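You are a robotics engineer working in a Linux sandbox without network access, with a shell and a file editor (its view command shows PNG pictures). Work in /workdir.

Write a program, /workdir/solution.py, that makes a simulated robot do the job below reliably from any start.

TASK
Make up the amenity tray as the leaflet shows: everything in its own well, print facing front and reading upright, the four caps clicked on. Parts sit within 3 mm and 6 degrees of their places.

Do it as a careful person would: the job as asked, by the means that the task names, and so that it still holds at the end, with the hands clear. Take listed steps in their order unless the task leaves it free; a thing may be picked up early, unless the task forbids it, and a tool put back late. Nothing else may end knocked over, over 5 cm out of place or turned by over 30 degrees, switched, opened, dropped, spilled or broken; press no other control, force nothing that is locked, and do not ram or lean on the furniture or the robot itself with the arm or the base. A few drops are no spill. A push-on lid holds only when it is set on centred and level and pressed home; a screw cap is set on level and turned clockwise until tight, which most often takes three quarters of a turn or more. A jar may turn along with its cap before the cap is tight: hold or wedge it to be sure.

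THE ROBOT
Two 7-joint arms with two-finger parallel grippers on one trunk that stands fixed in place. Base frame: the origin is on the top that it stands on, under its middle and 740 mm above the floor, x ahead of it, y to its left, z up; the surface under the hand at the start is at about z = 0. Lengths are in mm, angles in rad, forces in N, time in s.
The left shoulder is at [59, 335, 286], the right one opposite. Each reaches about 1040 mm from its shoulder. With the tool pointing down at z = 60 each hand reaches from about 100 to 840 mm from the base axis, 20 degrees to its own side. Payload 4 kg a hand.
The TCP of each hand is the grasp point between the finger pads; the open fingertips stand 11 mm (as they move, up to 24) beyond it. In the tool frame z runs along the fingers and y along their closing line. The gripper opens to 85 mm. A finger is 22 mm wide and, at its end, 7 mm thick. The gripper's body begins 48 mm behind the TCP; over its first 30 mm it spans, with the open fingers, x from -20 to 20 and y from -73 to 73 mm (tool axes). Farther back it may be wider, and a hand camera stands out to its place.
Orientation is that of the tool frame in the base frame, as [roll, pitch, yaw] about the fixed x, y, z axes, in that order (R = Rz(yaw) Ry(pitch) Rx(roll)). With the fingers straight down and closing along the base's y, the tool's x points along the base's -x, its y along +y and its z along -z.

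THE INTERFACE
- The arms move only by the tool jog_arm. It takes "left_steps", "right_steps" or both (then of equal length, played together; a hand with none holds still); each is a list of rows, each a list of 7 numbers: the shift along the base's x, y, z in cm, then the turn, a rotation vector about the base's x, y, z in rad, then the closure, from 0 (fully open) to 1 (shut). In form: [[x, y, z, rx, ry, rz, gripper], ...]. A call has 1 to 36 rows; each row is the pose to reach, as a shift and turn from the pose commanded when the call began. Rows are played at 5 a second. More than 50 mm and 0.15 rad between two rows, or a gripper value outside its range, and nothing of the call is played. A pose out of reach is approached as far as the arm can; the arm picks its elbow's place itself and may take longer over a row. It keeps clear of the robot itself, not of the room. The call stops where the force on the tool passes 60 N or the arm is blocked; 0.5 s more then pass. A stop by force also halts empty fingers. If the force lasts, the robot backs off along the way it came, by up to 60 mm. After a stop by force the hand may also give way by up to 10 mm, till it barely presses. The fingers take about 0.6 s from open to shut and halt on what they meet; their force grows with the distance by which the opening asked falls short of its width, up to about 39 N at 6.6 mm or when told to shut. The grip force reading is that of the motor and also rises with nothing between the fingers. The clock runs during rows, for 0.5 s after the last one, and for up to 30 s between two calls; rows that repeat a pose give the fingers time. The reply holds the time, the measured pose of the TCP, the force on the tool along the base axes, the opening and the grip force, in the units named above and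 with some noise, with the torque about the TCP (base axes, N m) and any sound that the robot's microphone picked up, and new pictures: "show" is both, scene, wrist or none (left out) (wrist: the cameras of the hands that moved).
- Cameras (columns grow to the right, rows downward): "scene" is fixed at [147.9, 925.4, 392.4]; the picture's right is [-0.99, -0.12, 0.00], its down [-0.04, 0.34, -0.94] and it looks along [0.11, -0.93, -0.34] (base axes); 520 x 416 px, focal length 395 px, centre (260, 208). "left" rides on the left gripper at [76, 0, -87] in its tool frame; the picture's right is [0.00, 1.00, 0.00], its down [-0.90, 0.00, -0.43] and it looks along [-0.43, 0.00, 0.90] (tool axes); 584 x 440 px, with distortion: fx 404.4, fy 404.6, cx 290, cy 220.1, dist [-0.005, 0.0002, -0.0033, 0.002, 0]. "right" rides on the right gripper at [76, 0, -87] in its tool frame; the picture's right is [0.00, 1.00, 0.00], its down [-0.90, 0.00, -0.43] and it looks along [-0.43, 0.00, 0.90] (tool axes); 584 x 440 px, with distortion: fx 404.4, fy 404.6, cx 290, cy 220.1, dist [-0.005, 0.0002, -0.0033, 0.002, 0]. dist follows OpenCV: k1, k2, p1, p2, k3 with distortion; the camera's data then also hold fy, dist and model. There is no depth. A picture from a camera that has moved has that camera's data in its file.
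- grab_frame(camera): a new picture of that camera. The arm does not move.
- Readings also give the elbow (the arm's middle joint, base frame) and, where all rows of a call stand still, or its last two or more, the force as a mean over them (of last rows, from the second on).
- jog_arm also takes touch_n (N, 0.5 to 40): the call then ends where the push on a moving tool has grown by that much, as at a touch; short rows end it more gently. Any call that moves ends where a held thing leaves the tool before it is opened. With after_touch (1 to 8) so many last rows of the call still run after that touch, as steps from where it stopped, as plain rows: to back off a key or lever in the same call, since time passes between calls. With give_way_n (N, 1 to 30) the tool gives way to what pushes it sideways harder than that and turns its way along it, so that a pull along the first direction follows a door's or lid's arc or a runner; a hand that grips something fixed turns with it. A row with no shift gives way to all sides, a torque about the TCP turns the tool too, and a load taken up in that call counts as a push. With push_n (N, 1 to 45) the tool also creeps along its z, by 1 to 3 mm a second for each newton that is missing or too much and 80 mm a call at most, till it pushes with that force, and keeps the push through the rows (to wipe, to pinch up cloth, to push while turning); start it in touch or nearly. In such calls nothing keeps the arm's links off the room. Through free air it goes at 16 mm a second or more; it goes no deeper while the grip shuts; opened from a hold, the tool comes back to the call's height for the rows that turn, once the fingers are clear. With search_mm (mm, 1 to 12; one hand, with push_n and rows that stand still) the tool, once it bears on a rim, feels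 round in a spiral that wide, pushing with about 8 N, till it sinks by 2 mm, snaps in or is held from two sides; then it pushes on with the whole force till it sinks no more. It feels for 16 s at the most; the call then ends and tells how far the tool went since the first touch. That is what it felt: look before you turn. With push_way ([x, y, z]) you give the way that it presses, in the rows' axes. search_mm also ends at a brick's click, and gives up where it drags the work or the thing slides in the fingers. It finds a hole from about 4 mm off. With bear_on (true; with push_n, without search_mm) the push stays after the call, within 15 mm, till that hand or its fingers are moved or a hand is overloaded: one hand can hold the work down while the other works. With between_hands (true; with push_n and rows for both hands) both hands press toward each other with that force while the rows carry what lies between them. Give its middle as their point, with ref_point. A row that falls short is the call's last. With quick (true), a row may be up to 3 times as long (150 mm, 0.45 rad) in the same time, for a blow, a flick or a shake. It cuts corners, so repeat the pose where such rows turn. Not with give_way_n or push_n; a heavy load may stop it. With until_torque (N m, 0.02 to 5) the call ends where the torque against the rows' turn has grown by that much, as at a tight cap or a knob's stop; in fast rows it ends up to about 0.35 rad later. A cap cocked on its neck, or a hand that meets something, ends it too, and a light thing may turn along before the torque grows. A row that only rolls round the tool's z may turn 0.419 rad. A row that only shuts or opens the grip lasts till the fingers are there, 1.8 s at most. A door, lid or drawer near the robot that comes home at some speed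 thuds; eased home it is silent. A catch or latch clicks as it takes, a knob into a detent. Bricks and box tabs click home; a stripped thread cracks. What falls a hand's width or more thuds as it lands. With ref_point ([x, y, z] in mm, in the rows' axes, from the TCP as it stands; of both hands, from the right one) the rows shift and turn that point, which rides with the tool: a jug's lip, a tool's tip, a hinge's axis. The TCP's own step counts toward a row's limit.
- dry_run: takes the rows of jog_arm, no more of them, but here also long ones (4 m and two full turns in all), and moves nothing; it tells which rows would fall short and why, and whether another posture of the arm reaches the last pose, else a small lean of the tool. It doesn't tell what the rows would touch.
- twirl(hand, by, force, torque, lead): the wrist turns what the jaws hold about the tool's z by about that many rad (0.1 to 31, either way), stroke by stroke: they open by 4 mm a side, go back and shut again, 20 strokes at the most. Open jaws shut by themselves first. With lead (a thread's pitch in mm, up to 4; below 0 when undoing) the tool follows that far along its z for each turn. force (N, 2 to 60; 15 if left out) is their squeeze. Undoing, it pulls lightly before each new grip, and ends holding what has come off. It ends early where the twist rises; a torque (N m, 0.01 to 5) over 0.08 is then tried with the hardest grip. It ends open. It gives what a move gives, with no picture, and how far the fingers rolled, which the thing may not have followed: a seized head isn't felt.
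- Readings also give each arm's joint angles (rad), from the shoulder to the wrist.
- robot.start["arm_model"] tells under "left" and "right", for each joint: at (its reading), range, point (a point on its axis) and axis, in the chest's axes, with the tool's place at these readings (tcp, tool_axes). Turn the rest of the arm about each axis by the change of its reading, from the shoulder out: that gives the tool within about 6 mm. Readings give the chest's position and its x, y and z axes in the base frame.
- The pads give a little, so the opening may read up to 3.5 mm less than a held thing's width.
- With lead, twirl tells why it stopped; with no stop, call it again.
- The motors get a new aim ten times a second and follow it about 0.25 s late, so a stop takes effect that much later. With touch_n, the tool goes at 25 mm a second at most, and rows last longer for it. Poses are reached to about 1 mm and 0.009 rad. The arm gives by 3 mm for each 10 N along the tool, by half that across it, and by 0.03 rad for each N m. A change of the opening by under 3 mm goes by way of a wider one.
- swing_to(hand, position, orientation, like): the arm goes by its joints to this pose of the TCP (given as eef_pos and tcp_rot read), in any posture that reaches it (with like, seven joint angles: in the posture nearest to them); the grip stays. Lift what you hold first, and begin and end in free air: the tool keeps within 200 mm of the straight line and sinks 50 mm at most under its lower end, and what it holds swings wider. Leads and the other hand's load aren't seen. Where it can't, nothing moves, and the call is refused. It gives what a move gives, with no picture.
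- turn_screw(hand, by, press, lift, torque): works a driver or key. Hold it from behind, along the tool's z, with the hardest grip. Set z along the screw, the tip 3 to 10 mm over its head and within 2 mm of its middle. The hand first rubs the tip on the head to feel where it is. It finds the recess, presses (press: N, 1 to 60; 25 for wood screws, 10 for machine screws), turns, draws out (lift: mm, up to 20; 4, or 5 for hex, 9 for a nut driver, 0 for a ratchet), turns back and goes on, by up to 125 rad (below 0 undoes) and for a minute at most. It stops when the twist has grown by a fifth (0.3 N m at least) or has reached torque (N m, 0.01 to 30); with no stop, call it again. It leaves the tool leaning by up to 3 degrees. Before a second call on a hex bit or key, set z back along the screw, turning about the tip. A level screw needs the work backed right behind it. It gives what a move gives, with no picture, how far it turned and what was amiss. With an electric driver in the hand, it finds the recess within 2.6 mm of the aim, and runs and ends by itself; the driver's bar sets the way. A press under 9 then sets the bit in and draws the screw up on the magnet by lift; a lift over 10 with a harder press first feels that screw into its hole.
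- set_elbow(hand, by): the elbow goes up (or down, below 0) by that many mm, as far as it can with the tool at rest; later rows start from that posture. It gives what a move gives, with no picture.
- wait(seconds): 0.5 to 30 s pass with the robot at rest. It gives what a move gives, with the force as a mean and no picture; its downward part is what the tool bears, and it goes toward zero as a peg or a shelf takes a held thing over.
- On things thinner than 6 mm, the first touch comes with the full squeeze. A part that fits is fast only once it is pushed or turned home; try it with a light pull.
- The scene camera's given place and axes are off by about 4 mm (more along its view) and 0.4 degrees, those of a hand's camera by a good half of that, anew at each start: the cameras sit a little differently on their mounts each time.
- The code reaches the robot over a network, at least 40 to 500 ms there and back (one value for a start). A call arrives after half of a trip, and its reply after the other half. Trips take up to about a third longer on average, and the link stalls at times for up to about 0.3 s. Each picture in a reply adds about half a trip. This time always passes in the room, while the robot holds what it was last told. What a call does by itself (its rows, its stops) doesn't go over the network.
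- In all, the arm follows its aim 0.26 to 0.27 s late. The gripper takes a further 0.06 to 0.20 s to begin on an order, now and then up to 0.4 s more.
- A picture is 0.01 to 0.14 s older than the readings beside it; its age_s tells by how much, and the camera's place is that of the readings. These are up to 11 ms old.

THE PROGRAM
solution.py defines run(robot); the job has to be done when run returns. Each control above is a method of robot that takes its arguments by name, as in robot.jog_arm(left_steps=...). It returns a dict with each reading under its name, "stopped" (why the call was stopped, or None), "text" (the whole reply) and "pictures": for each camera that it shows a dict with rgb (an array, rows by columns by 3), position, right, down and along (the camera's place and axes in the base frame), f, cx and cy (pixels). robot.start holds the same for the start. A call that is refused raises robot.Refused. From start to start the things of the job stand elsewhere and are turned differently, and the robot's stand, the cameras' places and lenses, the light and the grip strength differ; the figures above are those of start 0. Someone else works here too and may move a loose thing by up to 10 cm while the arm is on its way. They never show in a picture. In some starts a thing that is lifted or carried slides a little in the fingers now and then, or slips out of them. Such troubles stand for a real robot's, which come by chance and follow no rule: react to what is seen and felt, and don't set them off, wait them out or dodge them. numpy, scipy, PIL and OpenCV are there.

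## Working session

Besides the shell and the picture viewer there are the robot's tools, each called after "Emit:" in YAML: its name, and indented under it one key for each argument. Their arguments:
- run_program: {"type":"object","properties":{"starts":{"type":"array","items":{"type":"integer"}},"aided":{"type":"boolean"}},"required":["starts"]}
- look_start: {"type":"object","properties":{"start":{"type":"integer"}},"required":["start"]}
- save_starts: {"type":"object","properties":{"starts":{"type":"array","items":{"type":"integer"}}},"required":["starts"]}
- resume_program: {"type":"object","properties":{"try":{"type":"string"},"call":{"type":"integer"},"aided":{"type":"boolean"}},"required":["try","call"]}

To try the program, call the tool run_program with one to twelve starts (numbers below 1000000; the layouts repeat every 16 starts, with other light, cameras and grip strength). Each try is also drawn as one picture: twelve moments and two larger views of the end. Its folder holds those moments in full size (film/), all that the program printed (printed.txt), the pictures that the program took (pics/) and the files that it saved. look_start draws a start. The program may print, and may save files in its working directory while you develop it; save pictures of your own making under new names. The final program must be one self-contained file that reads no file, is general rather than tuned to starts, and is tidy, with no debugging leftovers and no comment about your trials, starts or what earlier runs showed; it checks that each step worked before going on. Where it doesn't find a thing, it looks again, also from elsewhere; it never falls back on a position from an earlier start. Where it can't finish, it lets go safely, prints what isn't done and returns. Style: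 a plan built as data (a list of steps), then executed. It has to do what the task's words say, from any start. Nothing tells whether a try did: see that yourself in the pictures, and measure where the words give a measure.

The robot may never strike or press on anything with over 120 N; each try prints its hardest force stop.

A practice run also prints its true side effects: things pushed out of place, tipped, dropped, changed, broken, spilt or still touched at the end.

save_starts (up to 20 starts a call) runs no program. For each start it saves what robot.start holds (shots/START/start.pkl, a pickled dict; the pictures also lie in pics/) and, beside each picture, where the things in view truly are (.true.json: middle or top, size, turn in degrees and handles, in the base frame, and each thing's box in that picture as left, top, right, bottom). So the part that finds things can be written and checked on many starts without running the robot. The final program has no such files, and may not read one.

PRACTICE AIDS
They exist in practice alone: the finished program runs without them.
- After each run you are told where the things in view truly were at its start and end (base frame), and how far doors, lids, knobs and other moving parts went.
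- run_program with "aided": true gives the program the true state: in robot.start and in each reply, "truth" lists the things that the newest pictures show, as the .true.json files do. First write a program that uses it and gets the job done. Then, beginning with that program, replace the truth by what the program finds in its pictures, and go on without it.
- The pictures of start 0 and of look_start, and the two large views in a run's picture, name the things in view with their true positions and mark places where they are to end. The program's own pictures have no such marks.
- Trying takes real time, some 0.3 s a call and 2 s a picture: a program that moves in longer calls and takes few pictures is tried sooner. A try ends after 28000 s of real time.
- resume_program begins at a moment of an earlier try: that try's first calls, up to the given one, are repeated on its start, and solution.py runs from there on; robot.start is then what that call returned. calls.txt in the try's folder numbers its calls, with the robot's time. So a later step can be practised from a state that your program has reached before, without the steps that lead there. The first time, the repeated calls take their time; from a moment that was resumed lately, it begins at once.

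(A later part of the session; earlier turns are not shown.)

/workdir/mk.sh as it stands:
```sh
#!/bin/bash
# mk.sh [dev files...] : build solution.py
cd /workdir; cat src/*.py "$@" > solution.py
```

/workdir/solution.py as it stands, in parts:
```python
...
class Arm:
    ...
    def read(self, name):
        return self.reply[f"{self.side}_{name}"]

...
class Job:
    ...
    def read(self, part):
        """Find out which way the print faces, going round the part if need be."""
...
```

```bash
cd /workdir && cat sim.py simdrop.py tr.sh pr.sh dev_job.py dev_common.py dev_drop.py; export OMP_NUM_THREADS=1; (time timeout 500 python sim.py 0) 2>&1 | tail -30
```

```text
"""planning-only harness: perfect arms, perfect vision"""
exec(open('off.py').read())
import collections
ROOMS=pickle.load(open('rooms.pkl','rb'))
class Fake:
    class Refused(Exception): pass
    def __init__(s): s.state={}; s.rows=0; s.w={'left':85,'right':85}; s.roll={'left':2.,'right':2.}; s.P={k:standing(330,np.sign(v[1])*600,np.sign(v[1])*1.9,330)@DOWN for k,v in SHOULDERS.items()}; s.start=s.reply()
    def reply(s,stopped=None):
        r=dict(stopped=stopped,text='',heard='snap')
        for k,P in s.P.items(): r.update({k+'_eef_pos':P[:3,3],k+'_tcp_rot':Rotation.from_matrix(P[:3,:3]).as_euler('xyz'),k+'_width':s.w[k],k+'_joint angles':[0]*6+[s.roll[k]]})
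        return r
    def dry_run(s,**k): return s.reply()
    def swing_to(s,hand,**k): s.swings=getattr(s,'swings',0)+1; a=[a for a in s.job.arms if a.side==hand][0]; s.P[hand]=a.rest; s.roll[hand]=2; LOG.append('SWING'); return s.reply()
    def jog_arm(s,**k):
        side='left' if 'left_steps' in k else 'right'; P0=s.P[side]; a=[a for a in s.job.arms if a.side==side][0]; last=P0
        for row in k[side+'_steps']:
            P=make_pose((turn(row[3:6])@P0)[:3,:3],P0[:3,3]+np.array(row[:3])*10); s.rows+=1
            if length((P-last)[:3,3])>50 or angle_between(P,last)>.15: LOG.append('REFUSED %.1f %.3f'%(length((P-last)[:3,3]),angle_between(P,last)))
            s.roll[side]+=wrap(a.posture(P)[2]-s.roll[side]); last=P
        if k.get('touch_n')==3: P=shift(z=4)@P
        if k.get('touch_n')==2.5: P=shift(z=-6-s.job.room.in_hand.kind.sink)@P
        s.P[side]=P; s.w[side]=max(85*(1-row[6]),s.hw if side==s.hs else 0)
        return s.reply('touch' if k.get('touch_n')==3 else None)
class View:
    def __init__(s,arm): s.eye=carry(arm.pose,CAMERA)
def _sp(room,v):
    for p in room.parts: p.in_view=True
Room.sight_parts=_sp; Room.sight_tray=lambda *a,**k:1; Job.measure_load=lambda *a:None
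def sighting(v,p,pose,*a): return pose,1.5
def fit_resting(v,p,pose,*a): return pose,1.
def read_print(v,p,*a): return p.pose,0.8
def _read(j,p):
    if p.kind.shape.round and lean_of(p.pose)>.5: return
    p.oriented=j.look_at_print(p) or not p.kind.shape.round
    if not p.oriented: LOG.append(p.name+' unreadable')
Job.read=_read
def _search(j,p):
    if p.pose is None: raise RuntimeError('lost')
    p.oriented=not p.kind.lettering
Job.search=_search
def _check(j,p):
    p.pose,p.placed=j.room.goal(p),True
    if p.kind.lettering and not faces_eye(p,p.pose,j.view.eye) and not j.look_at_print(p): LOG.append(p.name+' uncheckable')
Job.check=_check
_pk=Job.pick
def _pick(j,p,h): j.arm.robot.hw=h.width; j.arm.robot.hs=h.arm.side; LEAN.append(max(lean_of(p.pose@h.first@DOWN),lean_of(h.target@h.last@DOWN))); _pk(j,p,h)
Job.pick=_pick
_ph=Job.plan_hold
def _plan(j,p):
    t=time.time(); h,g=_ph(j,p)
    if not g: LOG.append('%s at %s up %s -> stage %s up %s %s leans %d %d (%.0fs)'%(p.name,p.middle[:2].round(),p.pose[2,:3].round(1),carry(h.target,p.kind.shape.middle)[:2].round(),h.target[2,:3].round(),h.arm.side,np.degrees(lean_of(p.pose@h.first@DOWN)),np.degrees(lean_of(h.target@h.last@DOWN)),time.time()-t))
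    return h,g
Job.plan_hold=_plan
_print=print
def print(*a): LOG.append(' '.join(map(str,a)))
def make(k,rng=None):
    d=ROOMS[k]; f=Fake(); f.hw=0; f.hs=''; j=f.job=Job(f,make_plan()); r=j.room
    r.tray,r.table,r.fixtures,r.card_block=d['tray'],d['table'],[Solid(*s) for s in d['fixtures']],[Solid(*s) for s in d['block']]
    for p in r.parts: p.pose=d['poses'][p.name]
    for p in r.parts:
        if rng is None or p.kind is CARD: continue
        for i in range(50):
            m=rng.random()<.3
            P=shift(*rng.uniform(-70,70,2)*m)@p.pose@turn(Z*(rng.uniform(-4,4) if m or p.kind.shape.round else np.pi*rng.integers(2)))
            if clearance(carry(P,p.kind.shape.points),0,r.solids(p))>(15 if m else 0) and r.on_table(P[:3,3],40): p.pose=P; break
    for p in r.parts: p.last_place=p.middle
    return j
if __name__=='__main__' and sys.argv[0].endswith('sim.py'):
    for seed in map(int,sys.argv[1].split(',')):
        for k in sys.argv[2:] or ROOMS:
            LOG=[]; LEAN=[]; t=time.time(); j=make(k,np.random.default_rng(seed))
            for p in j.plan:
                try: j.do(p)
                except (Trouble,RuntimeError) as e: LOG.append('FAIL %s %r'%(p.middle.round(),e)); j.room.in_hand=None; p.pose,p.placed=j.room.goal(p),True
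            _print(seed,k,'%.0fs'%(time.time()-t),'rows',j.arm.robot.rows,'leans',''.join(str(int(round(l/.2618))) for l in LEAN),dict(collections.Counter(LOG)),flush=True)
_dg=Job.drag
def _drag(j,p):
    P=p.pose; m=p.middle; j.arm.robot.hw=0; ok=_dg(j,p); r=j.room
    if ok:
        way=p.last_place-m; pts=np.vstack([p.kind.shape.points,p.kind.shape.skin[0]]); c0=min(clearance(carry(shift(z=.2)@P,pts),0,r.solids(p)),0)
        for t in range(20):
            if clearance(carry(shift(*way/20+Z*.2)@P,pts),0,r.solids(p))<c0-.01: break
            P=shift(*way/20)@P
        LOG.append('dragged %d'%t); p.next=P
    return ok
Job.drag=_drag
def _search(j,p):
    if p.pose is None: p.pose,p.next=getattr(p,'next',None),None
    if p.pose is None: raise RuntimeError('lost')
    p.inspected=True; p.oriented=False
Job.search=_search
"""planning-only: parts lying about at random"""
exec(open('sim.py').read())
rng=np.random.default_rng(int(sys.argv[1])); stat=collections.defaultdict(list); T=time.time()
while time.time()-T<int(sys.argv[2]):
    k=rng.choice(list(ROOMS)); j=make(k); r=j.room; LOG=[]; LEAN=[]; n=rng.choice([1,3,4,6,8,8,9,10,11,12,13,14,15,16] if not sys.argv[3:] else list(map(int,sys.argv[3:]))); p=j.plan[n]
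    for q in j.plan[:n]: q.pose,q.placed=r.goal(q),True
    a,b=p.middle,r.goal(p)[:3,3]
    for i in range(500):
        c=a+(b-a)*rng.random()+rng.normal(size=3)*30; ri=rng.integers(6); rest=p.kind.rests[ri][1]
        if np.abs(rest[:2,:3]@p.kind.shape.size).min()<10 or rest[2,3]>80 and p.kind is KIT or ri==5 and p.kind is BOTTLE: continue
        P=standing(c[0],c[1],rng.uniform(-4,4))@rest; pts=np.vstack([p.kind.shape.points,p.kind.shape.skin[0]])
        lv=next((l for l in LEVELS if clearance(carry(shift(z=l+.1)@P,pts),0,r.solids(p))>0),None)
        if lv is not None and (lv==0 or SLAB.moved(r.tray).distance(c*(1,1,0)+Z)<0): break
    p.pose=at_rest(p,shift(z=lv)@P); p.has_fallen=True; p.last_place=p.middle; P0=p.pose
    try: j.do(p)
    except (Trouble,RuntimeError) as e: LOG.append('FAIL')
    stat[p.name.split()[0 if p.kind is CAP else -1] if p.kind is not BOTTLE else 'bottle'].append('d'*sum('dragged' in l for l in LOG)+str(len(LEAN)) if p.placed else 'X')
    near=min([(clearance(carry(P0,pts),0,s),n) for n,s in [(q.name[:9],q.solids) for q in r.parts if q is not p]+[('robot',r.fixtures[:7]),('leaf',r.fixtures[7:]),('block',r.card_block),('tray',[TRAY.moved(r.tray)]*(lv<9))]])
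    if not p.placed or len(LEAN)>4: _print([l[8:] for l in LOG if 'dragged' in l][:4],k,p.name[:9],'r%d lv%d'%(ri,lv),near[1],round(near[0]),len(LEAN),[l[-26:] for l in LOG[-2:] if l!='FAIL' and 'get at' not in l][-1:],end=' | ',flush=True)
_print({k:''.join(map(str,v)) for k,v in stat.items()})
#!/bin/bash
# tr.sh dir [from [to]] : compact trace
awk -v a=${2:-0} -v b=${3:-99999} '$1>=a && $1<=b' /workdir/runs/$1/trace.txt | sed 's/  */ /g; s/the force on the tool changed by as much as w/touch/; s/array//g; s/\[ /[/g; s/ \]/]/g; s/ ,/,/g; s/-0\. /0 /g; s/ 0\. / 0 /g; s/ 0\. / 0 /g' | cut -c1-200
#!/bin/bash
# pr.sh 012 : troubles of a batch
for d in /workdir/runs/$1_*; do b=$(basename $d); echo "## $b"; /workdir/tr.sh $b | grep -E "PRINT|CRASH" | grep -v "made up" | sed 's/PRINT //' | cut -c1-140 | uniq -c -f2 | sed 's/^ *1 //; s/^ *//' | head -${2:-14}; done

# ---- dev tracing
_T={}
def note(*a):
    _T['f'].write('%4d %3d '%(_T['spy'].n,len(_T['spy'].log)-2)+' '.join(('%.2f'%x if isinstance(x,(float,np.floating)) else str(x)) for x in a)+'\n'); _T['f'].flush()
_print=print
def print(*a): note('PRINT',*a)
def truth_of(part,pose):
    tr=[t for t in getattr(_T['spy'],'last_truth',[]) if ('black cap' if part.kind is CAP else 'glass' if part.kind is GLASS else part.name) in t['name']]
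    if not tr or pose is None: return ''
    m=carry(pose,part.kind.shape.middle); t=min(tr,key=lambda t:length(np.array(t['centre'])-m))
    return 'TRUE-EST %s yaw %.1f tilt %s'%(np.round(np.array(t['centre'])-m,1),np.degrees(wrap(np.radians(t['yaw'])-yaw_of(pose))),t['tilt'])
def hook(owner,name,post=None,pre=None):
    f=owner[name] if isinstance(owner,dict) else getattr(owner,name)
    def g(*a,**k):
        s=pre(*a,**k) if pre else None
        r=f(*a,**k)
        if post: post(r,s,*a,**k)
        return r
    if isinstance(owner,dict): owner[name]=g
    else: setattr(owner,name,g)
G=globals()
def _do(j,p,*a): _T['part']=p; _T['spy'].tag=p.name; note('=====',p.name,'t=%s'%j.arm.reply['clock'])
hook(Job,'do',pre=_do)
def _view(r,s,v,arm):
    j=_T.get('job'); _T['spy'].log[-1].update(fix=arm.lens_fix,cast=arm.colour_cast,poses={p.name:p.pose for p in j.plan},placed=[p.name for p in j.plan if p.placed],tray=j.room.tray,held=j.held,in_hand=j.room.in_hand and j.room.in_hand.name,fixtures=[(s.pose,s.half,s.radius) for s in j.room.fixtures+j.room.card_block],table=j.room.table)
hook(View,'__init__',_view)
hook(Job,'__init__',lambda r,s,j,*a:_T.update(job=j))
hook(Job,'survey',lambda r,s,j:note('survey',[six(a.lens_fix) for a in j.arms],six(j.room.tray)[[0,1,5]],'missing',[p.name for p in j.plan if p.pose is None]))
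hook(G,'sighting',lambda r,s,v,p,g,*a,**k:p is _T.get('part') and (r[1]>.9 and (p.pose is None or length((r[0]-p.pose)[:3,3])>5) or a[1:]) and note('  sight%s'%(a[1:] or [''])[0],six(r[0]),'moved',six(inverse(g)@r[0])[[0,1,5]],'mark',r[1],'sup',_T['sup'],truth_of(p,r[0])))
hook(G,'fit_resting',lambda r,s,v,p,g,so,sl:sl==1.5 and note('  sight1.5 moved',six(inverse(g)@r[0])[[0,1,5]],'mark 0.00 sup',r[1],truth_of(p,r[0])))
hook(G,'fit_part',lambda r,s,*a,**k:_T.update(sup=r[1]))
hook(G,'read_print',lambda r,s,v,p,*a:note('  print',six(inverse(p.pose)@r[0])[3:],r[1],truth_of(p,r[0])))
hook(G,'fit_tray',lambda r,s,v,t,*a,**k:note('  tray',six(inverse(t)@r[0])[[0,1,5]],r[1]))
hook(G,'choose_hold',lambda r,s,a,p,*b,**kw:note('  hold',r and (r.arm.side,r.width,six(p.pose@r.first@DOWN).round(),six(r.target@r.last@DOWN).round())))
hook(Job,'measure_load',lambda r,s,j,p:note('  load',six(inverse(s)@j.held),'sup',_T['sup'],'w',j.view.opening,truth_of(p,j.view.tool@j.held)),lambda j,p:j.held)
def _fol(r,s,arm,poses,**o):
    j=_T['job']; p=j.room.in_hand
    if r or 'push_n' in o or arm.reply.get('heard'):
        note('  move',{k:v for k,v in o.items() if k!='push_way'},six(inverse(j.room.goal(p))@arm.pose@j.held) if p else six(arm.pose@DOWN),'w',arm.read('width'),(r or '').split('): ')[-1][:45],arm.reply.get('heard') or '')
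hook(Arm,'follow',_fol)
hook(Arm,'unwind',lambda r,s,a:note('  UNWIND',s,a.read('joint angles'),a.reply['stopped']),lambda a:a.read('joint angles'))
hook(Arm,'could_follow',lambda r,s,a,*b:r or note('  dry no',a.read('joint angles'),_T['spy'].text[-200:].replace('\n',' ')))
hook(G,'find_tumbled',lambda r,s,vs,p,spot,room:note('  tumbled',len(vs),spot.round(),'sup',_T['sup'],r is not None and (six(r).round(),round(p.kind.shape.foot(r),1)),truth_of(p,r if r is not None else shift(*spot))))
hook(Job,'check',pre=lambda j,p:note('  check'))
_run=run
def run(robot):
    robot=Spy(robot); _T.update(spy=robot,f=open('trace.txt','w'))
    try: _run(robot)
    except Exception as e:
        import traceback; note('CRASH',traceback.format_exc()); _print('CRASH',repr(e)[:80])
    finally: robot.save()
import pickle, time
np.set_printoptions(suppress=True, precision=2, linewidth=200)
class Spy:
    """dev wrapper: keeps the truth and all pictures"""
    def __init__(s, robot):
        s.robot=robot; s.Refused=robot.Refused; s.start=robot.start; s.n=0; s.log=[]; s.truth={}; s.tag=''; s.note(robot.start)
    def note(s,r):
        if r.get('truth') and r.get('pictures'):
            s.last_truth=r['truth']
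            for n in {t['name'] for t in r['truth']}: s.truth[n]=[t for t in r['truth'] if t['name']==n]
        if r.get('pictures'):
            s.log.append(dict(r,call=s.n,tag=s.tag,pictures={k:dict(v,rgb=cv2.imencode('.png',np.asarray(v['rgb']))[1]) for k,v in r['pictures'].items()}))
    def __getattr__(s,k):
        def f(**kw):
            r=getattr(s.robot,k)(**kw); s.n+=1; s.text=r.get('text',''); s.note(r); return r
        return f
    def save(s): pickle.dump(s.log,open('log.pkl','wb'))
def true_pose(t): return standing(t['centre'][0],t['centre'][1],np.radians(t['yaw']),t['foot_top_z'][0])
def extra(r): return {k:v for k,v in r.items() if not any(w in k for w in('left_','right_','chest','text','truth','pictures','joints allow')) and v is not None}
def six(P): return np.r_[P[:3,3],np.degrees(turn_vector(P))]

# ---- dev only: let things fall in mid-carry, to gather pictures of fallen parts
_rng=np.random.default_rng(); DROP_CHANCE=lambda p: .35 if p.kind in (CARD,DISH) else .12 if p.kind is BOTTLE else .2
_T['drop']=False; _T['dropped']=set()
def _sd(j,p,stage=None):
    if stage is None and p.name not in _T['dropped']:
        _T['dropped'].add(p.name); _T['drop']=_rng.random()<DROP_CHANCE(p)
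hook(Job,'set_down',pre=_sd)
def _jog(s,**kw):
    f=Spy.__getattr__(s,'jog_arm'); key=[k for k in kw if k.endswith('_steps')][0]; rows=kw[key]
    if not _T['drop'] or len(rows)<9: return f(**kw)
    _T['drop']=False; k=int(_rng.integers(1,len(rows)-5)); g=rows[0][6]; w=min(_T['job'].arm.read('width'),73)
    f(**{key:rows[:k]+[r[:6]+[max(1-(w+12)/85,0)] for r in rows[k:k+2]]})
    r=f(**{key:[[0,0,0,0,0,0,1-(w+12)/85],[0,0,3,0,0,0,1-(w+12)/85],[0,0,3,0,0,0,g],[0,0,3,0,0,0,g]]}); r['stopped']='DEV DROP row %d of %d'%(k,len(rows)); return r
Spy.jog_arm=_jog
0 0 22s rows 1856 leans 000001110001301010 {'white dental kit at [176. 372.] up [0. 0. 1.] -> stage [476. 440.] up [0. 0. 1.] left leans 40 40 (0s)': 1}
0 2 23s rows 1741 leans 00000120002102011 {}
0 3 21s rows 1482 leans 10000101000130110 {}
0 4 20s rows 1868 leans 02000011000110010 {}
0 5 21s rows 1743 leans 020011110001010301 {'shower cap box at [ 140. -418.] up [0. 0. 1.] -> stage [ 380. -616.] up [0. 0. 1.] right leans 40 40 (0s)': 1}
0 6 22s rows 1934 leans 002001110001011213 {'shower cap box at [ 137. -428.] up [0. 0. 1.] -> stage [ 188. -744.] up [0. 0. 1.] right leans 30 30 (0s)': 1, 'cotton pads box uncheckable': 1}
0 7 20s rows 1686 leans 00010000000100101 {}
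0 8 21s rows 1901 leans 00001200001100013 {}
0 1 21s rows 1836 leans 03001010000101001 {}
0 10 26s rows 1776 leans 000100000001021112 {'cotton pads box at [ 643. -532.] up [0. 0. 1.] -> stage [ 444. -616.] up [0. 0. 1.] right leans 19 19 (0s)': 1}
0 12 19s rows 1778 leans 11100111000110000 {}
0 15 24s rows 1807 leans 000102000011121113 {'shower cap box uncheckable': 1, 'cotton pads box at [ 544. -461.] up [0. 0. 1.] -> stage [ 444. -552.] up [0. 0. 1.] right leans 10 10 (0s)': 1, 'cotton pads box uncheckable': 1}
0 9 22s rows 1763 leans 00201101000102011 {}
0 11 22s rows 1754 leans 10001000001102122 {'shower cap box uncheckable': 1, 'cotton pads box uncheckable': 1}
0 13 19s rows 1758 leans 00100001000100010 {}
0 14 21s rows 1824 leans 00000211002201010 {}
0 26 25s rows 1770 leans 000100000001021112 {'cotton pads box at [ 641. -533.] up [0. 0. 1.] -> stage [ 444. -616.] up [0. 0. 1.] right leans 19 19 (0s)': 1}

real	6m10.731s
user	6m4.449s
sys	0m0.126s
```

```bash
cd /workdir && ./mk.sh dev_common.py dev_job.py && python -c "import ast;ast.parse(open('solution.py').read())" && cp -r src /tmp/src_020
```

```text
(no output)
```

Emit:
run_program:
  starts: [48,49,50,51,52,53,54,55,56,57,58,59]
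  aided: true

```text
start 48: the program ran to its end; ended at 1072 s after 574 calls; force stops 0; side effects: none; picture: runs/020_start48/film.png
truly, at the start (base frame, mm): amenity tray middle [342.0, -40.0, 9.0], turned -81.0 degrees; little shampoo bottle middle [516.0, 311.0, 36.0], turned 110.0 degrees; little conditioner bottle middle [355.0, 256.0, 36.0], turned 151.0 degrees; little bath gel bottle middle [442.0, 363.0, 36.0], turned 28.0 degrees; little body lotion bottle middle [508.0, 148.0, 36.0], turned -101.0 degrees; tooth glass middle [578.0, -282.0, 43.0], turned -180.0 degrees; tooth glass middle [572.0, -421.0, 43.0], turned 164.0 degrees; blue dental kit middle [592.0, 320.0, 13.0], turned 107.0 degrees; white dental kit middle [177.0, 371.0, 13.0], turned 93.0 degrees; shower cap box middle [109.0, -541.0, 28.0], turned 54.0 degrees; china soap dish middle [199.0, -318.0, 13.0], turned -56.0 degrees; yellow soap middle [355.0, -397.0, 11.0], turned -141.0 degrees; welcome card middle [504.0, -189.0, 38.0], turned -87.0 degrees; little black cap middle [242.0, 275.0, 8.0], turned 89.0 degrees; little black cap middle [430.0, 227.0, 8.0], turned 87.0 degrees; little black cap middle [233.0, 339.0, 8.0], turned 91.0 degrees
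truly, at the end (base frame, mm): amenity tray middle [342.0, -40.0, 9.0], turned -81.0 degrees; little shampoo bottle middle [374.0, 136.0, 42.0], turned -81.0 degrees; little conditioner bottle middle [379.0, 92.0, 42.0], turned -80.0 degrees; little bath gel bottle middle [387.0, 47.0, 42.0], turned -82.0 degrees; little body lotion bottle middle [393.0, 1.0, 42.0], turned -82.0 degrees; tooth glass middle [405.0, -117.0, 49.0], turned 69.0 degrees; tooth glass middle [414.0, -188.0, 49.0], turned 157.0 degrees; blue dental kit middle [314.0, 57.0, 19.0], turned -81.0 degrees; white dental kit middle [264.0, 49.0, 19.0], turned -81.0 degrees; shower cap box middle [346.0, -192.0, 34.0], turned -81.0 degrees; cotton pads box middle [298.0, -199.0, 34.0], turned -82.0 degrees; china soap dish middle [309.0, -101.0, 19.0], turned 99.0 degrees; yellow soap middle [309.0, -101.0, 33.0], turned 98.0 degrees; welcome card middle [410.0, -49.0, 41.0], turned -81.0 degrees; little black cap middle [393.0, 1.0, 75.0], turned 83.0 degrees; little black cap middle [379.0, 92.0, 75.0], turned 1.0 degrees

start 49: the program ran to its end; ended at 982 s after 486 calls; force stops 0; side effects: none; picture: runs/020_start49/film.png
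truly, at the start (base frame, mm): amenity tray middle [343.0, -43.0, 9.0], turned -98.0 degrees; little shampoo bottle middle [415.0, 265.0, 36.0], turned -12.0 degrees; little conditioner bottle middle [214.0, 328.0, 36.0], turned 60.0 degrees; little bath gel bottle middle [159.0, 37.0, 36.0], turned 80.0 degrees; little body lotion bottle middle [502.0, 160.0, 36.0], turned -95.0 degrees; tooth glass middle [600.0, -427.0, 43.0], turned 69.0 degrees; blue dental kit middle [361.0, 491.0, 13.0], turned -165.0 degrees; white dental kit middle [539.0, 340.0, 13.0], turned 95.0 degrees; shower cap box middle [519.0, -421.0, 28.0], turned 3.0 degrees; cotton pads box middle [443.0, -366.0, 28.0], turned -109.0 degrees; china soap dish middle [161.0, -241.0, 13.0], turned 107.0 degrees; yellow soap middle [341.0, -405.0, 11.0], turned -152.0 degrees; welcome card middle [495.0, -150.0, 38.0], turned -90.0 degrees; little black cap middle [258.0, 213.0, 8.0], turned 88.0 degrees; little black cap middle [465.0, 298.0, 8.0], turned 116.0 degrees; little black cap middle [317.0, 328.0, 8.0], turned 83.0 degrees
truly, at the end (base frame, mm): amenity tray middle [343.0, -43.0, 9.0], turned -98.0 degrees; little shampoo bottle middle [424.0, 117.0, 42.0], turned -97.0 degrees; little conditioner bottle middle [416.0, 72.0, 42.0], turned -97.0 degrees; little bath gel bottle middle [412.0, 26.0, 42.0], turned -95.0 degrees; little body lotion bottle middle [404.0, -20.0, 42.0], turned -98.0 degrees; tooth glass middle [371.0, -205.0, 49.0], turned 62.0 degrees; tooth glass middle [381.0, -133.0, 49.0], turned -69.0 degrees; blue dental kit middle [345.0, 57.0, 19.0], turned -98.0 degrees; white dental kit middle [293.0, 64.0, 19.0], turned -98.0 degrees; shower cap box middle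 [305.0, -190.0, 34.0], turned -98.0 degrees; cotton pads box middle [254.0, -183.0, 34.0], turned -98.0 degrees; china soap dish middle [294.0, -93.0, 19.0], turned -97.0 degrees; yellow soap middle [294.0, -92.0, 33.0], turned 83.0 degrees; welcome card middle [405.0, -72.0, 41.0], turned -98.0 degrees; little black cap middle [404.0, -20.0, 75.0], turned 80.0 degrees; little black cap middle [416.0, 72.0, 75.0], turned 123.0 degrees

start 50: the program ran to its end; ended at 1489 s after 697 calls; force stops 0; side effects: none; picture: runs/020_start50/film.png
truly, at the start (base frame, mm): amenity tray middle [320.0, -100.0, 9.0], turned -90.0 degrees; little shampoo bottle middle [304.0, 151.0, 36.0], turned 33.0 degrees; little conditioner bottle middle [479.0, -14.0, 36.0], turned -87.0 degrees; little bath gel bottle middle [413.0, 140.0, 36.0], turned -105.0 degrees; little body lotion bottle middle [162.0, -57.0, 36.0], turned 64.0 degrees; tooth glass middle [532.0, -442.0, 43.0], turned -173.0 degrees; blue dental kit middle [576.0, 182.0, 13.0], turned -161.0 degrees; white dental kit middle [581.0, 358.0, 13.0], turned 152.0 degrees; shower cap box middle [361.0, -376.0, 28.0], turned 124.0 degrees; cotton pads box middle [360.0, -499.0, 28.0], turned -84.0 degrees; china soap dish middle [274.0, -386.0, 13.0], turned -29.0 degrees; yellow soap middle [439.0, -394.0, 11.0], turned 91.0 degrees; welcome card middle [483.0, -176.0, 38.0], turned -99.0 degrees; little black cap middle [244.0, 162.0, 8.0], turned -35.0 degrees; little black cap middle [280.0, 297.0, 8.0], turned 111.0 degrees; little black cap middle [202.0, 380.0, 8.0], turned 119.0 degrees
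truly, at the end (base frame, mm): amenity tray middle [320.0, -100.0, 9.0], turned -90.0 degrees; little shampoo bottle middle [377.0, 70.0, 42.0], turned -90.0 degrees; little conditioner bottle middle [378.0, 25.0, 42.0], turned -91.0 degrees; little bath gel bottle middle [377.0, -22.0, 42.0], turned -89.0 degrees; little body lotion bottle middle [379.0, -67.0, 42.0], turned -90.0 degrees; tooth glass middle [370.0, -186.0, 49.0], turned 97.0 degrees; tooth glass middle [370.0, -255.0, 49.0], turned 164.0 degrees; blue dental kit middle [309.0, 0.0, 19.0], turned -90.0 degrees; white dental kit middle [256.0, 0.0, 19.0], turned -90.0 degrees; shower cap box middle [303.0, -251.0, 34.0], turned -90.0 degrees; cotton pads box middle [253.0, -250.0, 34.0], turned -90.0 degrees; china soap dish middle [278.0, -156.0, 19.0], turned 90.0 degrees; yellow soap middle [278.0, -156.0, 33.0], turned 90.0 degrees; welcome card middle [387.0, -120.0, 41.0], turned -90.0 degrees; little black cap middle [379.0, -67.0, 75.0], turned -39.0 degrees; little black cap middle [378.0, 25.0, 75.0], turned -107.0 degrees

start 51: the program ran to its end; ended at 1024 s after 521 calls; force stops 0; side effects: none; picture: runs/020_start51/film.png
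truly, at the start (base frame, mm): amenity tray middle [270.0, -66.0, 9.0], turned 101.0 degrees; little shampoo bottle middle [273.0, 458.0, 36.0], turned 166.0 degrees; little conditioner bottle middle [320.0, 234.0, 36.0], turned 115.0 degrees; little bath gel bottle middle [435.0, 250.0, 36.0], turned -173.0 degrees; little body lotion bottle middle [384.0, 187.0, 36.0], turned -139.0 degrees; tooth glass middle [475.0, -253.0, 43.0], turned -177.0 degrees; tooth glass middle [575.0, -347.0, 43.0], turned 139.0 degrees; blue dental kit middle [577.0, 296.0, 13.0], turned 84.0 degrees; white dental kit middle [185.0, 330.0, 13.0], turned 80.0 degrees; shower cap box middle [290.0, -387.0, 28.0], turned -134.0 degrees; cotton pads box middle [398.0, -501.0, 28.0], turned -21.0 degrees; china soap dish middle [379.0, -414.0, 13.0], turned 105.0 degrees; yellow soap middle [207.0, -530.0, 11.0], turned 164.0 degrees; welcome card middle [454.0, -142.0, 38.0], turned -115.0 degrees; little black cap middle [368.0, 262.0, 8.0], turned -83.0 degrees; little black cap middle [380.0, 340.0, 8.0], turned -77.0 degrees
truly, at the end (base frame, mm): amenity tray middle [270.0, -66.0, 9.0], turned 101.0 degrees; little shampoo bottle middle [244.0, -243.0, 42.0], turned 100.0 degrees; little conditioner bottle middle [236.0, -198.0, 42.0], turned 101.0 degrees; little bath gel bottle middle [227.0, -153.0, 42.0], turned 99.0 degrees; little body lotion bottle middle [219.0, -109.0, 42.0], turned 103.0 degrees; tooth glass middle [206.0, 7.0, 49.0], turned -167.0 degrees; tooth glass middle [192.0, 78.0, 49.0], turned 105.0 degrees; blue dental kit middle [300.0, -163.0, 19.0], turned 101.0 degrees; white dental kit middle [351.0, -153.0, 19.0], turned 100.0 degrees; shower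 cap box middle [259.0, 84.0, 34.0], turned 101.0 degrees; cotton pads box middle [309.0, 93.0, 34.0], turned 100.0 degrees; china soap dish middle [301.0, -5.0, 19.0], turned 101.0 degrees; yellow soap middle [300.0, -5.0, 33.0], turned -79.0 degrees; welcome card middle [201.0, -59.0, 41.0], turned 101.0 degrees; little black cap middle [244.0, -243.0, 75.0], turned -133.0 degrees; little black cap middle [236.0, -198.0, 75.0], turned -94.0 degrees

start 52: the program ran to its end; ended at 1316 s after 648 calls; force stops 0; side effects: none; picture: runs/020_start52/film.png
truly, at the start (base frame, mm): amenity tray middle [320.0, 50.0, 9.0], turned -90.0 degrees; little conditioner bottle middle [243.0, 329.0, 36.0], turned -74.0 degrees; little bath gel bottle middle [502.0, 170.0, 36.0], turned -138.0 degrees; little body lotion bottle middle [508.0, 482.0, 36.0], turned -49.0 degrees; tooth glass middle [560.0, -189.0, 43.0], turned 3.0 degrees; tooth glass middle [662.0, -241.0, 43.0], turned 164.0 degrees; blue dental kit middle [423.0, 406.0, 13.0], turned 87.0 degrees; white dental kit middle [347.0, 281.0, 13.0], turned 179.0 degrees; shower cap box middle [280.0, -274.0, 28.0], turned -168.0 degrees; cotton pads box middle [287.0, -454.0, 28.0], turned -12.0 degrees; china soap dish middle [177.0, -211.0, 13.0], turned 162.0 degrees; yellow soap middle [468.0, -432.0, 11.0], turned 146.0 degrees; welcome card middle [479.0, 19.0, 38.0], turned -111.0 degrees; little black cap middle [200.0, 434.0, 8.0], turned 52.0 degrees; little black cap middle [359.0, 407.0, 8.0], turned 87.0 degrees; little black cap middle [269.0, 531.0, 8.0], turned 131.0 degrees
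truly, at the end (base frame, mm): amenity tray middle [320.0, 50.0, 9.0], turned -90.0 degrees; little shampoo bottle middle [378.0, 221.0, 42.0], turned -91.0 degrees; little conditioner bottle middle [378.0, 174.0, 42.0], turned -90.0 degrees; little bath gel bottle middle [379.0, 128.0, 42.0], turned -89.0 degrees; little body lotion bottle middle [378.0, 82.0, 42.0], turned -90.0 degrees; tooth glass middle [370.0, -34.0, 49.0], turned 4.0 degrees; tooth glass middle [370.0, -107.0, 49.0], turned -166.0 degrees; blue dental kit middle [308.0, 151.0, 19.0], turned -90.0 degrees; white dental kit middle [256.0, 149.0, 19.0], turned -90.0 degrees; shower cap box middle [303.0, -100.0, 34.0], turned -90.0 degrees; cotton pads box middle [252.0, -101.0, 34.0], turned -90.0 degrees; china soap dish middle [277.0, -5.0, 19.0], turned 90.0 degrees; yellow soap middle [277.0, -5.0, 33.0], turned 90.0 degrees; welcome card middle [386.0, 31.0, 41.0], turned -90.0 degrees; little black cap middle [378.0, 82.0, 75.0], turned -91.0 degrees; little black cap middle [378.0, 221.0, 75.0], turned 161.0 degrees

start 53: the program ran to its end; ended at 1381 s after 646 calls; force stops 0; side effects: none; picture: runs/020_start53/film.png
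truly, at the start (base frame, mm): amenity tray middle [320.0, -50.0, 9.0], turned -90.0 degrees; little shampoo bottle middle [670.0, 281.0, 36.0], turned -58.0 degrees; little conditioner bottle middle [188.0, 423.0, 36.0], turned -130.0 degrees; little bath gel bottle middle [420.0, 397.0, 36.0], turned 79.0 degrees; little body lotion bottle middle [181.0, 32.0, 36.0], turned 61.0 degrees; tooth glass middle [461.0, -414.0, 43.0], turned 86.0 degrees; tooth glass middle [544.0, -274.0, 43.0], turned -164.0 degrees; blue dental kit middle [555.0, 371.0, 13.0], turned -107.0 degrees; white dental kit middle [387.0, 246.0, 13.0], turned -133.0 degrees; china soap dish middle [285.0, -347.0, 13.0], turned -4.0 degrees; yellow soap middle [344.0, -572.0, 11.0], turned -86.0 degrees; welcome card middle [498.0, -163.0, 38.0], turned -100.0 degrees; little black cap middle [259.0, 336.0, 8.0], turned 54.0 degrees; little black cap middle [345.0, 351.0, 8.0], turned 95.0 degrees; little black cap middle [260.0, 443.0, 8.0], turned 81.0 degrees; little black cap middle [317.0, 434.0, 8.0], turned 121.0 degrees
truly, at the end (base frame, mm): amenity tray middle [321.0, -50.0, 9.0], turned -90.0 degrees; little shampoo bottle middle [379.0, 121.0, 42.0], turned -90.0 degrees; little conditioner bottle middle [379.0, 73.0, 42.0], turned -90.0 degrees; little bath gel bottle middle [380.0, 28.0, 42.0], turned -91.0 degrees; little body lotion bottle middle [379.0, -18.0, 42.0], turned -89.0 degrees; tooth glass middle [371.0, -207.0, 49.0], turned 86.0 degrees; tooth glass middle [371.0, -135.0, 49.0], turned 166.0 degrees; blue dental kit middle [310.0, 51.0, 19.0], turned -90.0 degrees; white dental kit middle [257.0, 51.0, 19.0], turned -90.0 degrees; shower cap box middle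 [302.0, -199.0, 34.0], turned -90.0 degrees; cotton pads box middle [253.0, -199.0, 34.0], turned -91.0 degrees; china soap dish middle [279.0, -104.0, 19.0], turned 90.0 degrees; yellow soap middle [278.0, -104.0, 33.0], turned -90.0 degrees; welcome card middle [387.0, -69.0, 41.0], turned -90.0 degrees; little black cap middle [379.0, -18.0, 75.0], turned -28.0 degrees; little black cap middle [379.0, 121.0, 75.0], turned -55.0 degrees

start 54: the program ran to its end; ended at 1074 s after 533 calls; force stops 0; side effects: none; picture: runs/020_start54/film.png
truly, at the start (base frame, mm): amenity tray middle [294.0, -162.0, 9.0], turned -92.0 degrees; little shampoo bottle middle [116.0, -134.0, 36.0], turned 93.0 degrees; little conditioner bottle middle [515.0, 322.0, 36.0], turned 82.0 degrees; little bath gel bottle middle [108.0, 254.0, 36.0], turned 77.0 degrees; little body lotion bottle middle [441.0, -42.0, 36.0], turned -118.0 degrees; tooth glass middle [582.0, -548.0, 43.0], turned -6.0 degrees; blue dental kit middle [196.0, 143.0, 13.0], turned -142.0 degrees; white dental kit middle [398.0, 175.0, 13.0], turned -69.0 degrees; shower cap box middle [149.0, -384.0, 28.0], turned 35.0 degrees; cotton pads box middle [321.0, -614.0, 28.0], turned -132.0 degrees; china soap dish middle [480.0, -433.0, 13.0], turned 46.0 degrees; yellow soap middle [260.0, -451.0, 11.0], turned 116.0 degrees; welcome card middle [444.0, -185.0, 38.0], turned -112.0 degrees; little black cap middle [314.0, 179.0, 8.0], turned -82.0 degrees; little black cap middle [301.0, 128.0, 8.0], turned 106.0 degrees; little black cap middle [305.0, 352.0, 8.0], turned 75.0 degrees
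truly, at the end (base frame, mm): amenity tray middle [294.0, -162.0, 9.0], turned -92.0 degrees; little shampoo bottle middle [356.0, 7.0, 42.0], turned -93.0 degrees; little conditioner bottle middle [355.0, -40.0, 42.0], turned -92.0 degrees; little bath gel bottle middle [355.0, -84.0, 42.0], turned -88.0 degrees; little body lotion bottle middle [353.0, -131.0, 42.0], turned -91.0 degrees; tooth glass middle [340.0, -319.0, 49.0], turned -22.0 degrees; tooth glass middle [343.0, -247.0, 49.0], turned 37.0 degrees; blue dental kit middle [285.0, -61.0, 19.0], turned -91.0 degrees; white dental kit middle [233.0, -60.0, 19.0], turned -92.0 degrees; shower cap box middle [273.0, -312.0, 34.0], turned -92.0 degrees; cotton pads box middle [222.0, -310.0, 34.0], turned -91.0 degrees; china soap dish middle [251.0, -215.0, 19.0], turned 89.0 degrees; yellow soap middle [251.0, -215.0, 33.0], turned 89.0 degrees; welcome card middle [359.0, -183.0, 41.0], turned -92.0 degrees; little black cap middle [355.0, -40.0, 75.0], turned -99.0 degrees; little black cap middle [356.0, 7.0, 75.0], turned 104.0 degrees

start 55: the program ran to its end; ended at 1061 s after 562 calls; force stops 0; side effects: none; picture: runs/020_start55/film.png
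truly, at the start (base frame, mm): amenity tray middle [347.0, -121.0, 9.0], turned -92.0 degrees; little shampoo bottle middle [419.0, 251.0, 36.0], turned -174.0 degrees; little conditioner bottle middle [495.0, 358.0, 36.0], turned -133.0 degrees; little bath gel bottle middle [484.0, -43.0, 36.0], turned -52.0 degrees; little body lotion bottle middle [208.0, 373.0, 36.0], turned 32.0 degrees; tooth glass middle [470.0, -574.0, 43.0], turned -101.0 degrees; blue dental kit middle [659.0, 70.0, 13.0], turned -40.0 degrees; white dental kit middle [437.0, 143.0, 13.0], turned 173.0 degrees; cotton pads box middle [471.0, -457.0, 28.0], turned 57.0 degrees; china soap dish middle [307.0, -521.0, 13.0], turned 103.0 degrees; yellow soap middle [299.0, -384.0, 11.0], turned 180.0 degrees; welcome card middle [507.0, -189.0, 38.0], turned -86.0 degrees; little black cap middle [182.0, 154.0, 8.0], turned 65.0 degrees; little black cap middle [286.0, 197.0, 8.0], turned 110.0 degrees; little black cap middle [168.0, 226.0, 8.0], turned 119.0 degrees; little black cap middle [225.0, 238.0, 8.0], turned -33.0 degrees
truly, at the end (base frame, mm): amenity tray middle [347.0, -121.0, 9.0], turned -92.0 degrees; little shampoo bottle middle [410.0, 48.0, 42.0], turned -92.0 degrees; little conditioner bottle middle [409.0, 2.0, 42.0], turned -92.0 degrees; little bath gel bottle middle [407.0, -44.0, 42.0], turned -91.0 degrees; little body lotion bottle middle [406.0, -92.0, 42.0], turned -92.0 degrees; tooth glass middle [395.0, -209.0, 49.0], turned -178.0 degrees; tooth glass middle [393.0, -280.0, 49.0], turned -82.0 degrees; blue dental kit middle [337.0, -21.0, 19.0], turned -91.0 degrees; white dental kit middle [285.0, -20.0, 19.0], turned -92.0 degrees; shower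 cap box middle [324.0, -270.0, 34.0], turned -91.0 degrees; cotton pads box middle [275.0, -268.0, 34.0], turned -92.0 degrees; china soap dish middle [303.0, -174.0, 19.0], turned 88.0 degrees; yellow soap middle [302.0, -174.0, 33.0], turned -92.0 degrees; welcome card middle [412.0, -143.0, 41.0], turned -91.0 degrees; little black cap middle [406.0, -92.0, 75.0], turned 64.0 degrees; little black cap middle [410.0, 48.0, 75.0], turned 108.0 degrees

start 56: the program ran to its end; ended at 926 s after 483 calls; force stops 0; side effects: none; picture: runs/020_start56/film.png
truly, at the start (base frame, mm): amenity tray middle [337.0, -76.0, 9.0], turned -93.0 degrees; little shampoo bottle middle [481.0, 19.0, 36.0], turned -126.0 degrees; little conditioner bottle middle [497.0, 269.0, 36.0], turned -146.0 degrees; little bath gel bottle middle [371.0, 227.0, 36.0], turned 80.0 degrees; little body lotion bottle middle [482.0, 88.0, 36.0], turned 58.0 degrees; tooth glass middle [532.0, -302.0, 43.0], turned -176.0 degrees; tooth glass middle [78.0, -486.0, 43.0], turned 14.0 degrees; blue dental kit middle [566.0, 313.0, 13.0], turned 90.0 degrees; white dental kit middle [145.0, 136.0, 13.0], turned 87.0 degrees; shower cap box middle [92.0, -237.0, 28.0], turned 118.0 degrees; cotton pads box middle [210.0, -371.0, 28.0], turned -130.0 degrees; china soap dish middle [367.0, -384.0, 13.0], turned 66.0 degrees; yellow soap middle [324.0, -554.0, 11.0], turned 32.0 degrees; welcome card middle [499.0, -203.0, 38.0], turned -91.0 degrees; little black cap middle [201.0, 207.0, 8.0], turned -122.0 degrees; little black cap middle [239.0, 284.0, 8.0], turned -14.0 degrees
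truly, at the end (base frame, mm): amenity tray middle [337.0, -76.0, 9.0], turned -93.0 degrees; little shampoo bottle middle [404.0, 92.0, 42.0], turned -95.0 degrees; little conditioner bottle middle [402.0, 46.0, 42.0], turned -92.0 degrees; little bath gel bottle middle [399.0, -2.0, 42.0], turned -90.0 degrees; little body lotion bottle middle [397.0, -48.0, 42.0], turned -92.0 degrees; tooth glass middle [383.0, -165.0, 49.0], turned 150.0 degrees; tooth glass middle [379.0, -234.0, 49.0], turned -155.0 degrees; blue dental kit middle [330.0, 25.0, 19.0], turned -93.0 degrees; white dental kit middle [278.0, 26.0, 19.0], turned -92.0 degrees; shower cap box middle [311.0, -226.0, 34.0], turned -92.0 degrees; cotton pads box middle [262.0, -222.0, 34.0], turned -93.0 degrees; china soap dish middle [293.0, -129.0, 19.0], turned 87.0 degrees; yellow soap middle [294.0, -130.0, 33.0], turned 87.0 degrees; welcome card middle [403.0, -99.0, 41.0], turned -93.0 degrees; little black cap middle [397.0, -48.0, 75.0], turned -78.0 degrees; little black cap middle [402.0, 46.0, 75.0], turned -120.0 degrees

start 57: the program ran to its end; ended at 938 s after 478 calls; force stops 0; side effects: none; picture: runs/020_start57/film.png
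truly, at the start (base frame, mm): amenity tray middle [276.0, -83.0, 9.0], turned -100.0 degrees; little shampoo bottle middle [501.0, -17.0, 36.0], turned -96.0 degrees; little conditioner bottle middle [368.0, 189.0, 36.0], turned 178.0 degrees; little bath gel bottle middle [209.0, 307.0, 36.0], turned 10.0 degrees; little body lotion bottle middle [357.0, 405.0, 36.0], turned 48.0 degrees; tooth glass middle [434.0, -373.0, 43.0], turned 126.0 degrees; tooth glass middle [574.0, -351.0, 43.0], turned 41.0 degrees; blue dental kit middle [597.0, 277.0, 13.0], turned 121.0 degrees; white dental kit middle [495.0, 104.0, 13.0], turned -92.0 degrees; shower cap box middle [470.0, -598.0, 28.0], turned 39.0 degrees; cotton pads box middle [301.0, -452.0, 28.0], turned 44.0 degrees; china soap dish middle [199.0, -377.0, 13.0], turned 158.0 degrees; yellow soap middle [226.0, -542.0, 11.0], turned -161.0 degrees; welcome card middle [446.0, -165.0, 38.0], turned -99.0 degrees; little black cap middle [404.0, 341.0, 8.0], turned 104.0 degrees; little black cap middle [277.0, 301.0, 8.0], turned 82.0 degrees
truly, at the end (base frame, mm): amenity tray middle [276.0, -83.0, 9.0], turned -100.0 degrees; little shampoo bottle middle [363.0, 74.0, 42.0], turned -101.0 degrees; little conditioner bottle middle [355.0, 30.0, 42.0], turned -99.0 degrees; little bath gel bottle middle [347.0, -17.0, 42.0], turned -101.0 degrees; little body lotion bottle middle [339.0, -62.0, 42.0], turned -101.0 degrees; tooth glass middle [311.0, -177.0, 49.0], turned 101.0 degrees; tooth glass middle [297.0, -247.0, 49.0], turned 31.0 degrees; blue dental kit middle [283.0, 16.0, 19.0], turned -100.0 degrees; white dental kit middle [231.0, 28.0, 19.0], turned -101.0 degrees; shower cap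 box middle [231.0, -228.0, 34.0], turned -101.0 degrees; china soap dish middle [225.0, -129.0, 19.0], turned -101.0 degrees; welcome card middle [337.0, -115.0, 41.0], turned -101.0 degrees; little black cap middle [347.0, -17.0, 75.0], turned 108.0 degrees; little black cap middle [355.0, 30.0, 75.0], turned 95.0 degrees; little black cap middle [363.0, 74.0, 75.0], turned -32.0 degrees

start 58: the program ran to its end; ended at 1354 s after 551 calls; force stops 0; side effects: none; picture: runs/020_start58/film.png
truly, at the start (base frame, mm): amenity tray middle [298.0, -292.0, 9.0], turned -106.0 degrees; little shampoo bottle middle [478.0, -34.0, 36.0], turned 38.0 degrees; little conditioner bottle middle [157.0, 11.0, 36.0], turned 43.0 degrees; little bath gel bottle middle [327.0, -3.0, 36.0], turned 41.0 degrees; little body lotion bottle middle [90.0, 182.0, 36.0], turned -178.0 degrees; tooth glass middle [490.0, -498.0, 43.0], turned 85.0 degrees; tooth glass middle [370.0, -745.0, 43.0], turned 59.0 degrees; blue dental kit middle [552.0, 75.0, 13.0], turned -92.0 degrees; white dental kit middle [448.0, 133.0, 13.0], turned 60.0 degrees; shower cap box middle [284.0, -692.0, 28.0], turned -105.0 degrees; cotton pads box middle [641.0, -532.0, 28.0], turned -88.0 degrees; yellow soap middle [399.0, -566.0, 11.0], turned -117.0 degrees; welcome card middle [485.0, -251.0, 38.0], turned -82.0 degrees; little black cap middle [237.0, 46.0, 8.0], turned 76.0 degrees; little black cap middle [265.0, 101.0, 8.0], turned 95.0 degrees; little black cap middle [326.0, 163.0, 8.0], turned 59.0 degrees
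truly, at the end (base frame, mm): amenity tray middle [297.0, -293.0, 9.0], turned -106.0 degrees; little shampoo bottle middle [400.0, -145.0, 42.0], turned -106.0 degrees; little conditioner bottle middle [386.0, -190.0, 42.0], turned -110.0 degrees; little bath gel bottle middle [374.0, -234.0, 42.0], turned -104.0 degrees; little body lotion bottle middle [362.0, -278.0, 42.0], turned -107.0 degrees; tooth glass middle [323.0, -388.0, 49.0], turned 99.0 degrees; tooth glass middle [302.0, -458.0, 49.0], turned 58.0 degrees; blue dental kit middle [313.0, -194.0, 19.0], turned -106.0 degrees; white dental kit middle [262.0, -180.0, 19.0], turned -105.0 degrees; shower cap box middle [239.0, -432.0, 34.0], turned -106.0 degrees; cotton pads box middle [190.0, -418.0, 34.0], turned -106.0 degrees; china soap dish middle [241.0, -334.0, 19.0], turned -106.0 degrees; yellow soap middle [242.0, -334.0, 33.0], turned -106.0 degrees; welcome card middle [355.0, -330.0, 41.0], turned -106.0 degrees; little black cap middle [374.0, -234.0, 75.0], turned 152.0 degrees; little black cap middle [362.0, -278.0, 75.0], turned 92.0 degrees

start 59: the program ran to its end; ended at 958 s after 492 calls; force stops 0; side effects: none; picture: runs/020_start59/film.png
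truly, at the start (base frame, mm): amenity tray middle [247.0, -159.0, 9.0], turned -89.0 degrees; little shampoo bottle middle [128.0, 218.0, 36.0], turned -37.0 degrees; little conditioner bottle middle [388.0, -43.0, 36.0], turned -47.0 degrees; little bath gel bottle middle [455.0, -34.0, 36.0], turned 39.0 degrees; little body lotion bottle middle [352.0, 332.0, 36.0], turned -161.0 degrees; tooth glass middle [377.0, -421.0, 43.0], turned 78.0 degrees; blue dental kit middle [557.0, 253.0, 13.0], turned 126.0 degrees; white dental kit middle [378.0, 161.0, 13.0], turned -77.0 degrees; shower cap box middle [180.0, -495.0, 28.0], turned -147.0 degrees; cotton pads box middle [479.0, -588.0, 28.0], turned 135.0 degrees; china soap dish middle [266.0, -496.0, 13.0], turned -101.0 degrees; yellow soap middle [566.0, -475.0, 11.0], turned -62.0 degrees; welcome card middle [412.0, -271.0, 38.0], turned -80.0 degrees; little black cap middle [124.0, 128.0, 8.0], turned 65.0 degrees; little black cap middle [221.0, 187.0, 8.0], turned 57.0 degrees; little black cap middle [332.0, 279.0, 8.0], turned -10.0 degrees
truly, at the end (base frame, mm): amenity tray middle [247.0, -159.0, 9.0], turned -89.0 degrees; little shampoo bottle middle [303.0, 12.0, 42.0], turned -89.0 degrees; little conditioner bottle middle [304.0, -34.0, 42.0], turned -91.0 degrees; little bath gel bottle middle [305.0, -80.0, 42.0], turned -89.0 degrees; little body lotion bottle middle [305.0, -125.0, 42.0], turned -88.0 degrees; tooth glass middle [300.0, -315.0, 49.0], turned -139.0 degrees; tooth glass middle [299.0, -243.0, 49.0], turned 124.0 degrees; blue dental kit middle [234.0, -59.0, 19.0], turned -89.0 degrees; white dental kit middle [182.0, -60.0, 19.0], turned -89.0 degrees; shower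 cap box middle [231.0, -309.0, 34.0], turned -89.0 degrees; cotton pads box middle [181.0, -311.0, 34.0], turned -89.0 degrees; china soap dish middle [206.0, -216.0, 19.0], turned -89.0 degrees; yellow soap middle [206.0, -216.0, 33.0], turned 91.0 degrees; welcome card middle [313.0, -179.0, 41.0], turned -89.0 degrees; little black cap middle [305.0, -125.0, 75.0], turned 69.0 degrees; little black cap middle [305.0, -80.0, 75.0], turned 57.0 degrees
```

```bash
cd /workdir; ./pr.sh 020 20
```

```text
## 020_start48
203 53 cap of the conditioner: it is not between the fingers
208 55 cap of the conditioner: it is no longer where it was
533 116 shampoo: its print is not to the front
## 020_start49
434 105 cotton pads box: stopped in row 1 (right hand): the held thing left the tool; the commanded pose is now the measured one
## 020_start50
74 26 shampoo: its print is not to the front
178 56 body lotion: its print is not to the front
229 67 cap of the conditioner: it is not between the fingers
234 69 cap of the conditioner: it is no longer where it was
244 72 cap of the conditioner: stopped in row 2 (left hand): the held thing left the tool; the commanded pose is now the measured one
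310 83 cap of the conditioner: it does not go in
458 120 right glass: it is no longer where it was
618 159 shampoo: its print is not to the front
644 167 conditioner: its print is not to the front
668 175 body lotion: its print is not to the front
## 020_start51
2  460 114 body lotion: its print is not to the front
## 020_start52
95 24 shampoo: it has slid in the fingers, or something is in its place
219 59 body lotion: its print is not to the front
354 88 welcome card: it does not sit in its place
524 123 yellow soap: stopped in row 1 (right hand): the held thing left the tool; the commanded pose is now the measured one
## 020_start53
120 33 conditioner: it does not go in
160 44 conditioner: its print is not to the front
299 78 cap of the body lotion: it is not between the fingers
304 80 cap of the body lotion: it is no longer where it was
417 102 blue dental kit: stopped in row 11 (left hand): the held thing left the tool; the commanded pose is now the measured one
452 116 blue dental kit: it was drawn aside for a hold
## 020_start54
499 118 body lotion: its print is not to the front
## 020_start55
150 45 body lotion: stopped in row 25 (left hand): the held thing left the tool; the commanded pose is now the measured one
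532 128 bath gel: its print is not to the front
## 020_start56
## 020_start57
## 020_start58
230 57 cap of the bath gel: it is not between the fingers
237 59 cap of the bath gel: it is no longer where it was
385 89 white dental kit: stopped in row 18 (left hand): the held thing left the tool; the commanded pose is now the measured one
## 020_start59
197 53 cap of the conditioner: it is not between the fingers
204 55 cap of the conditioner: it is no longer where it was
```

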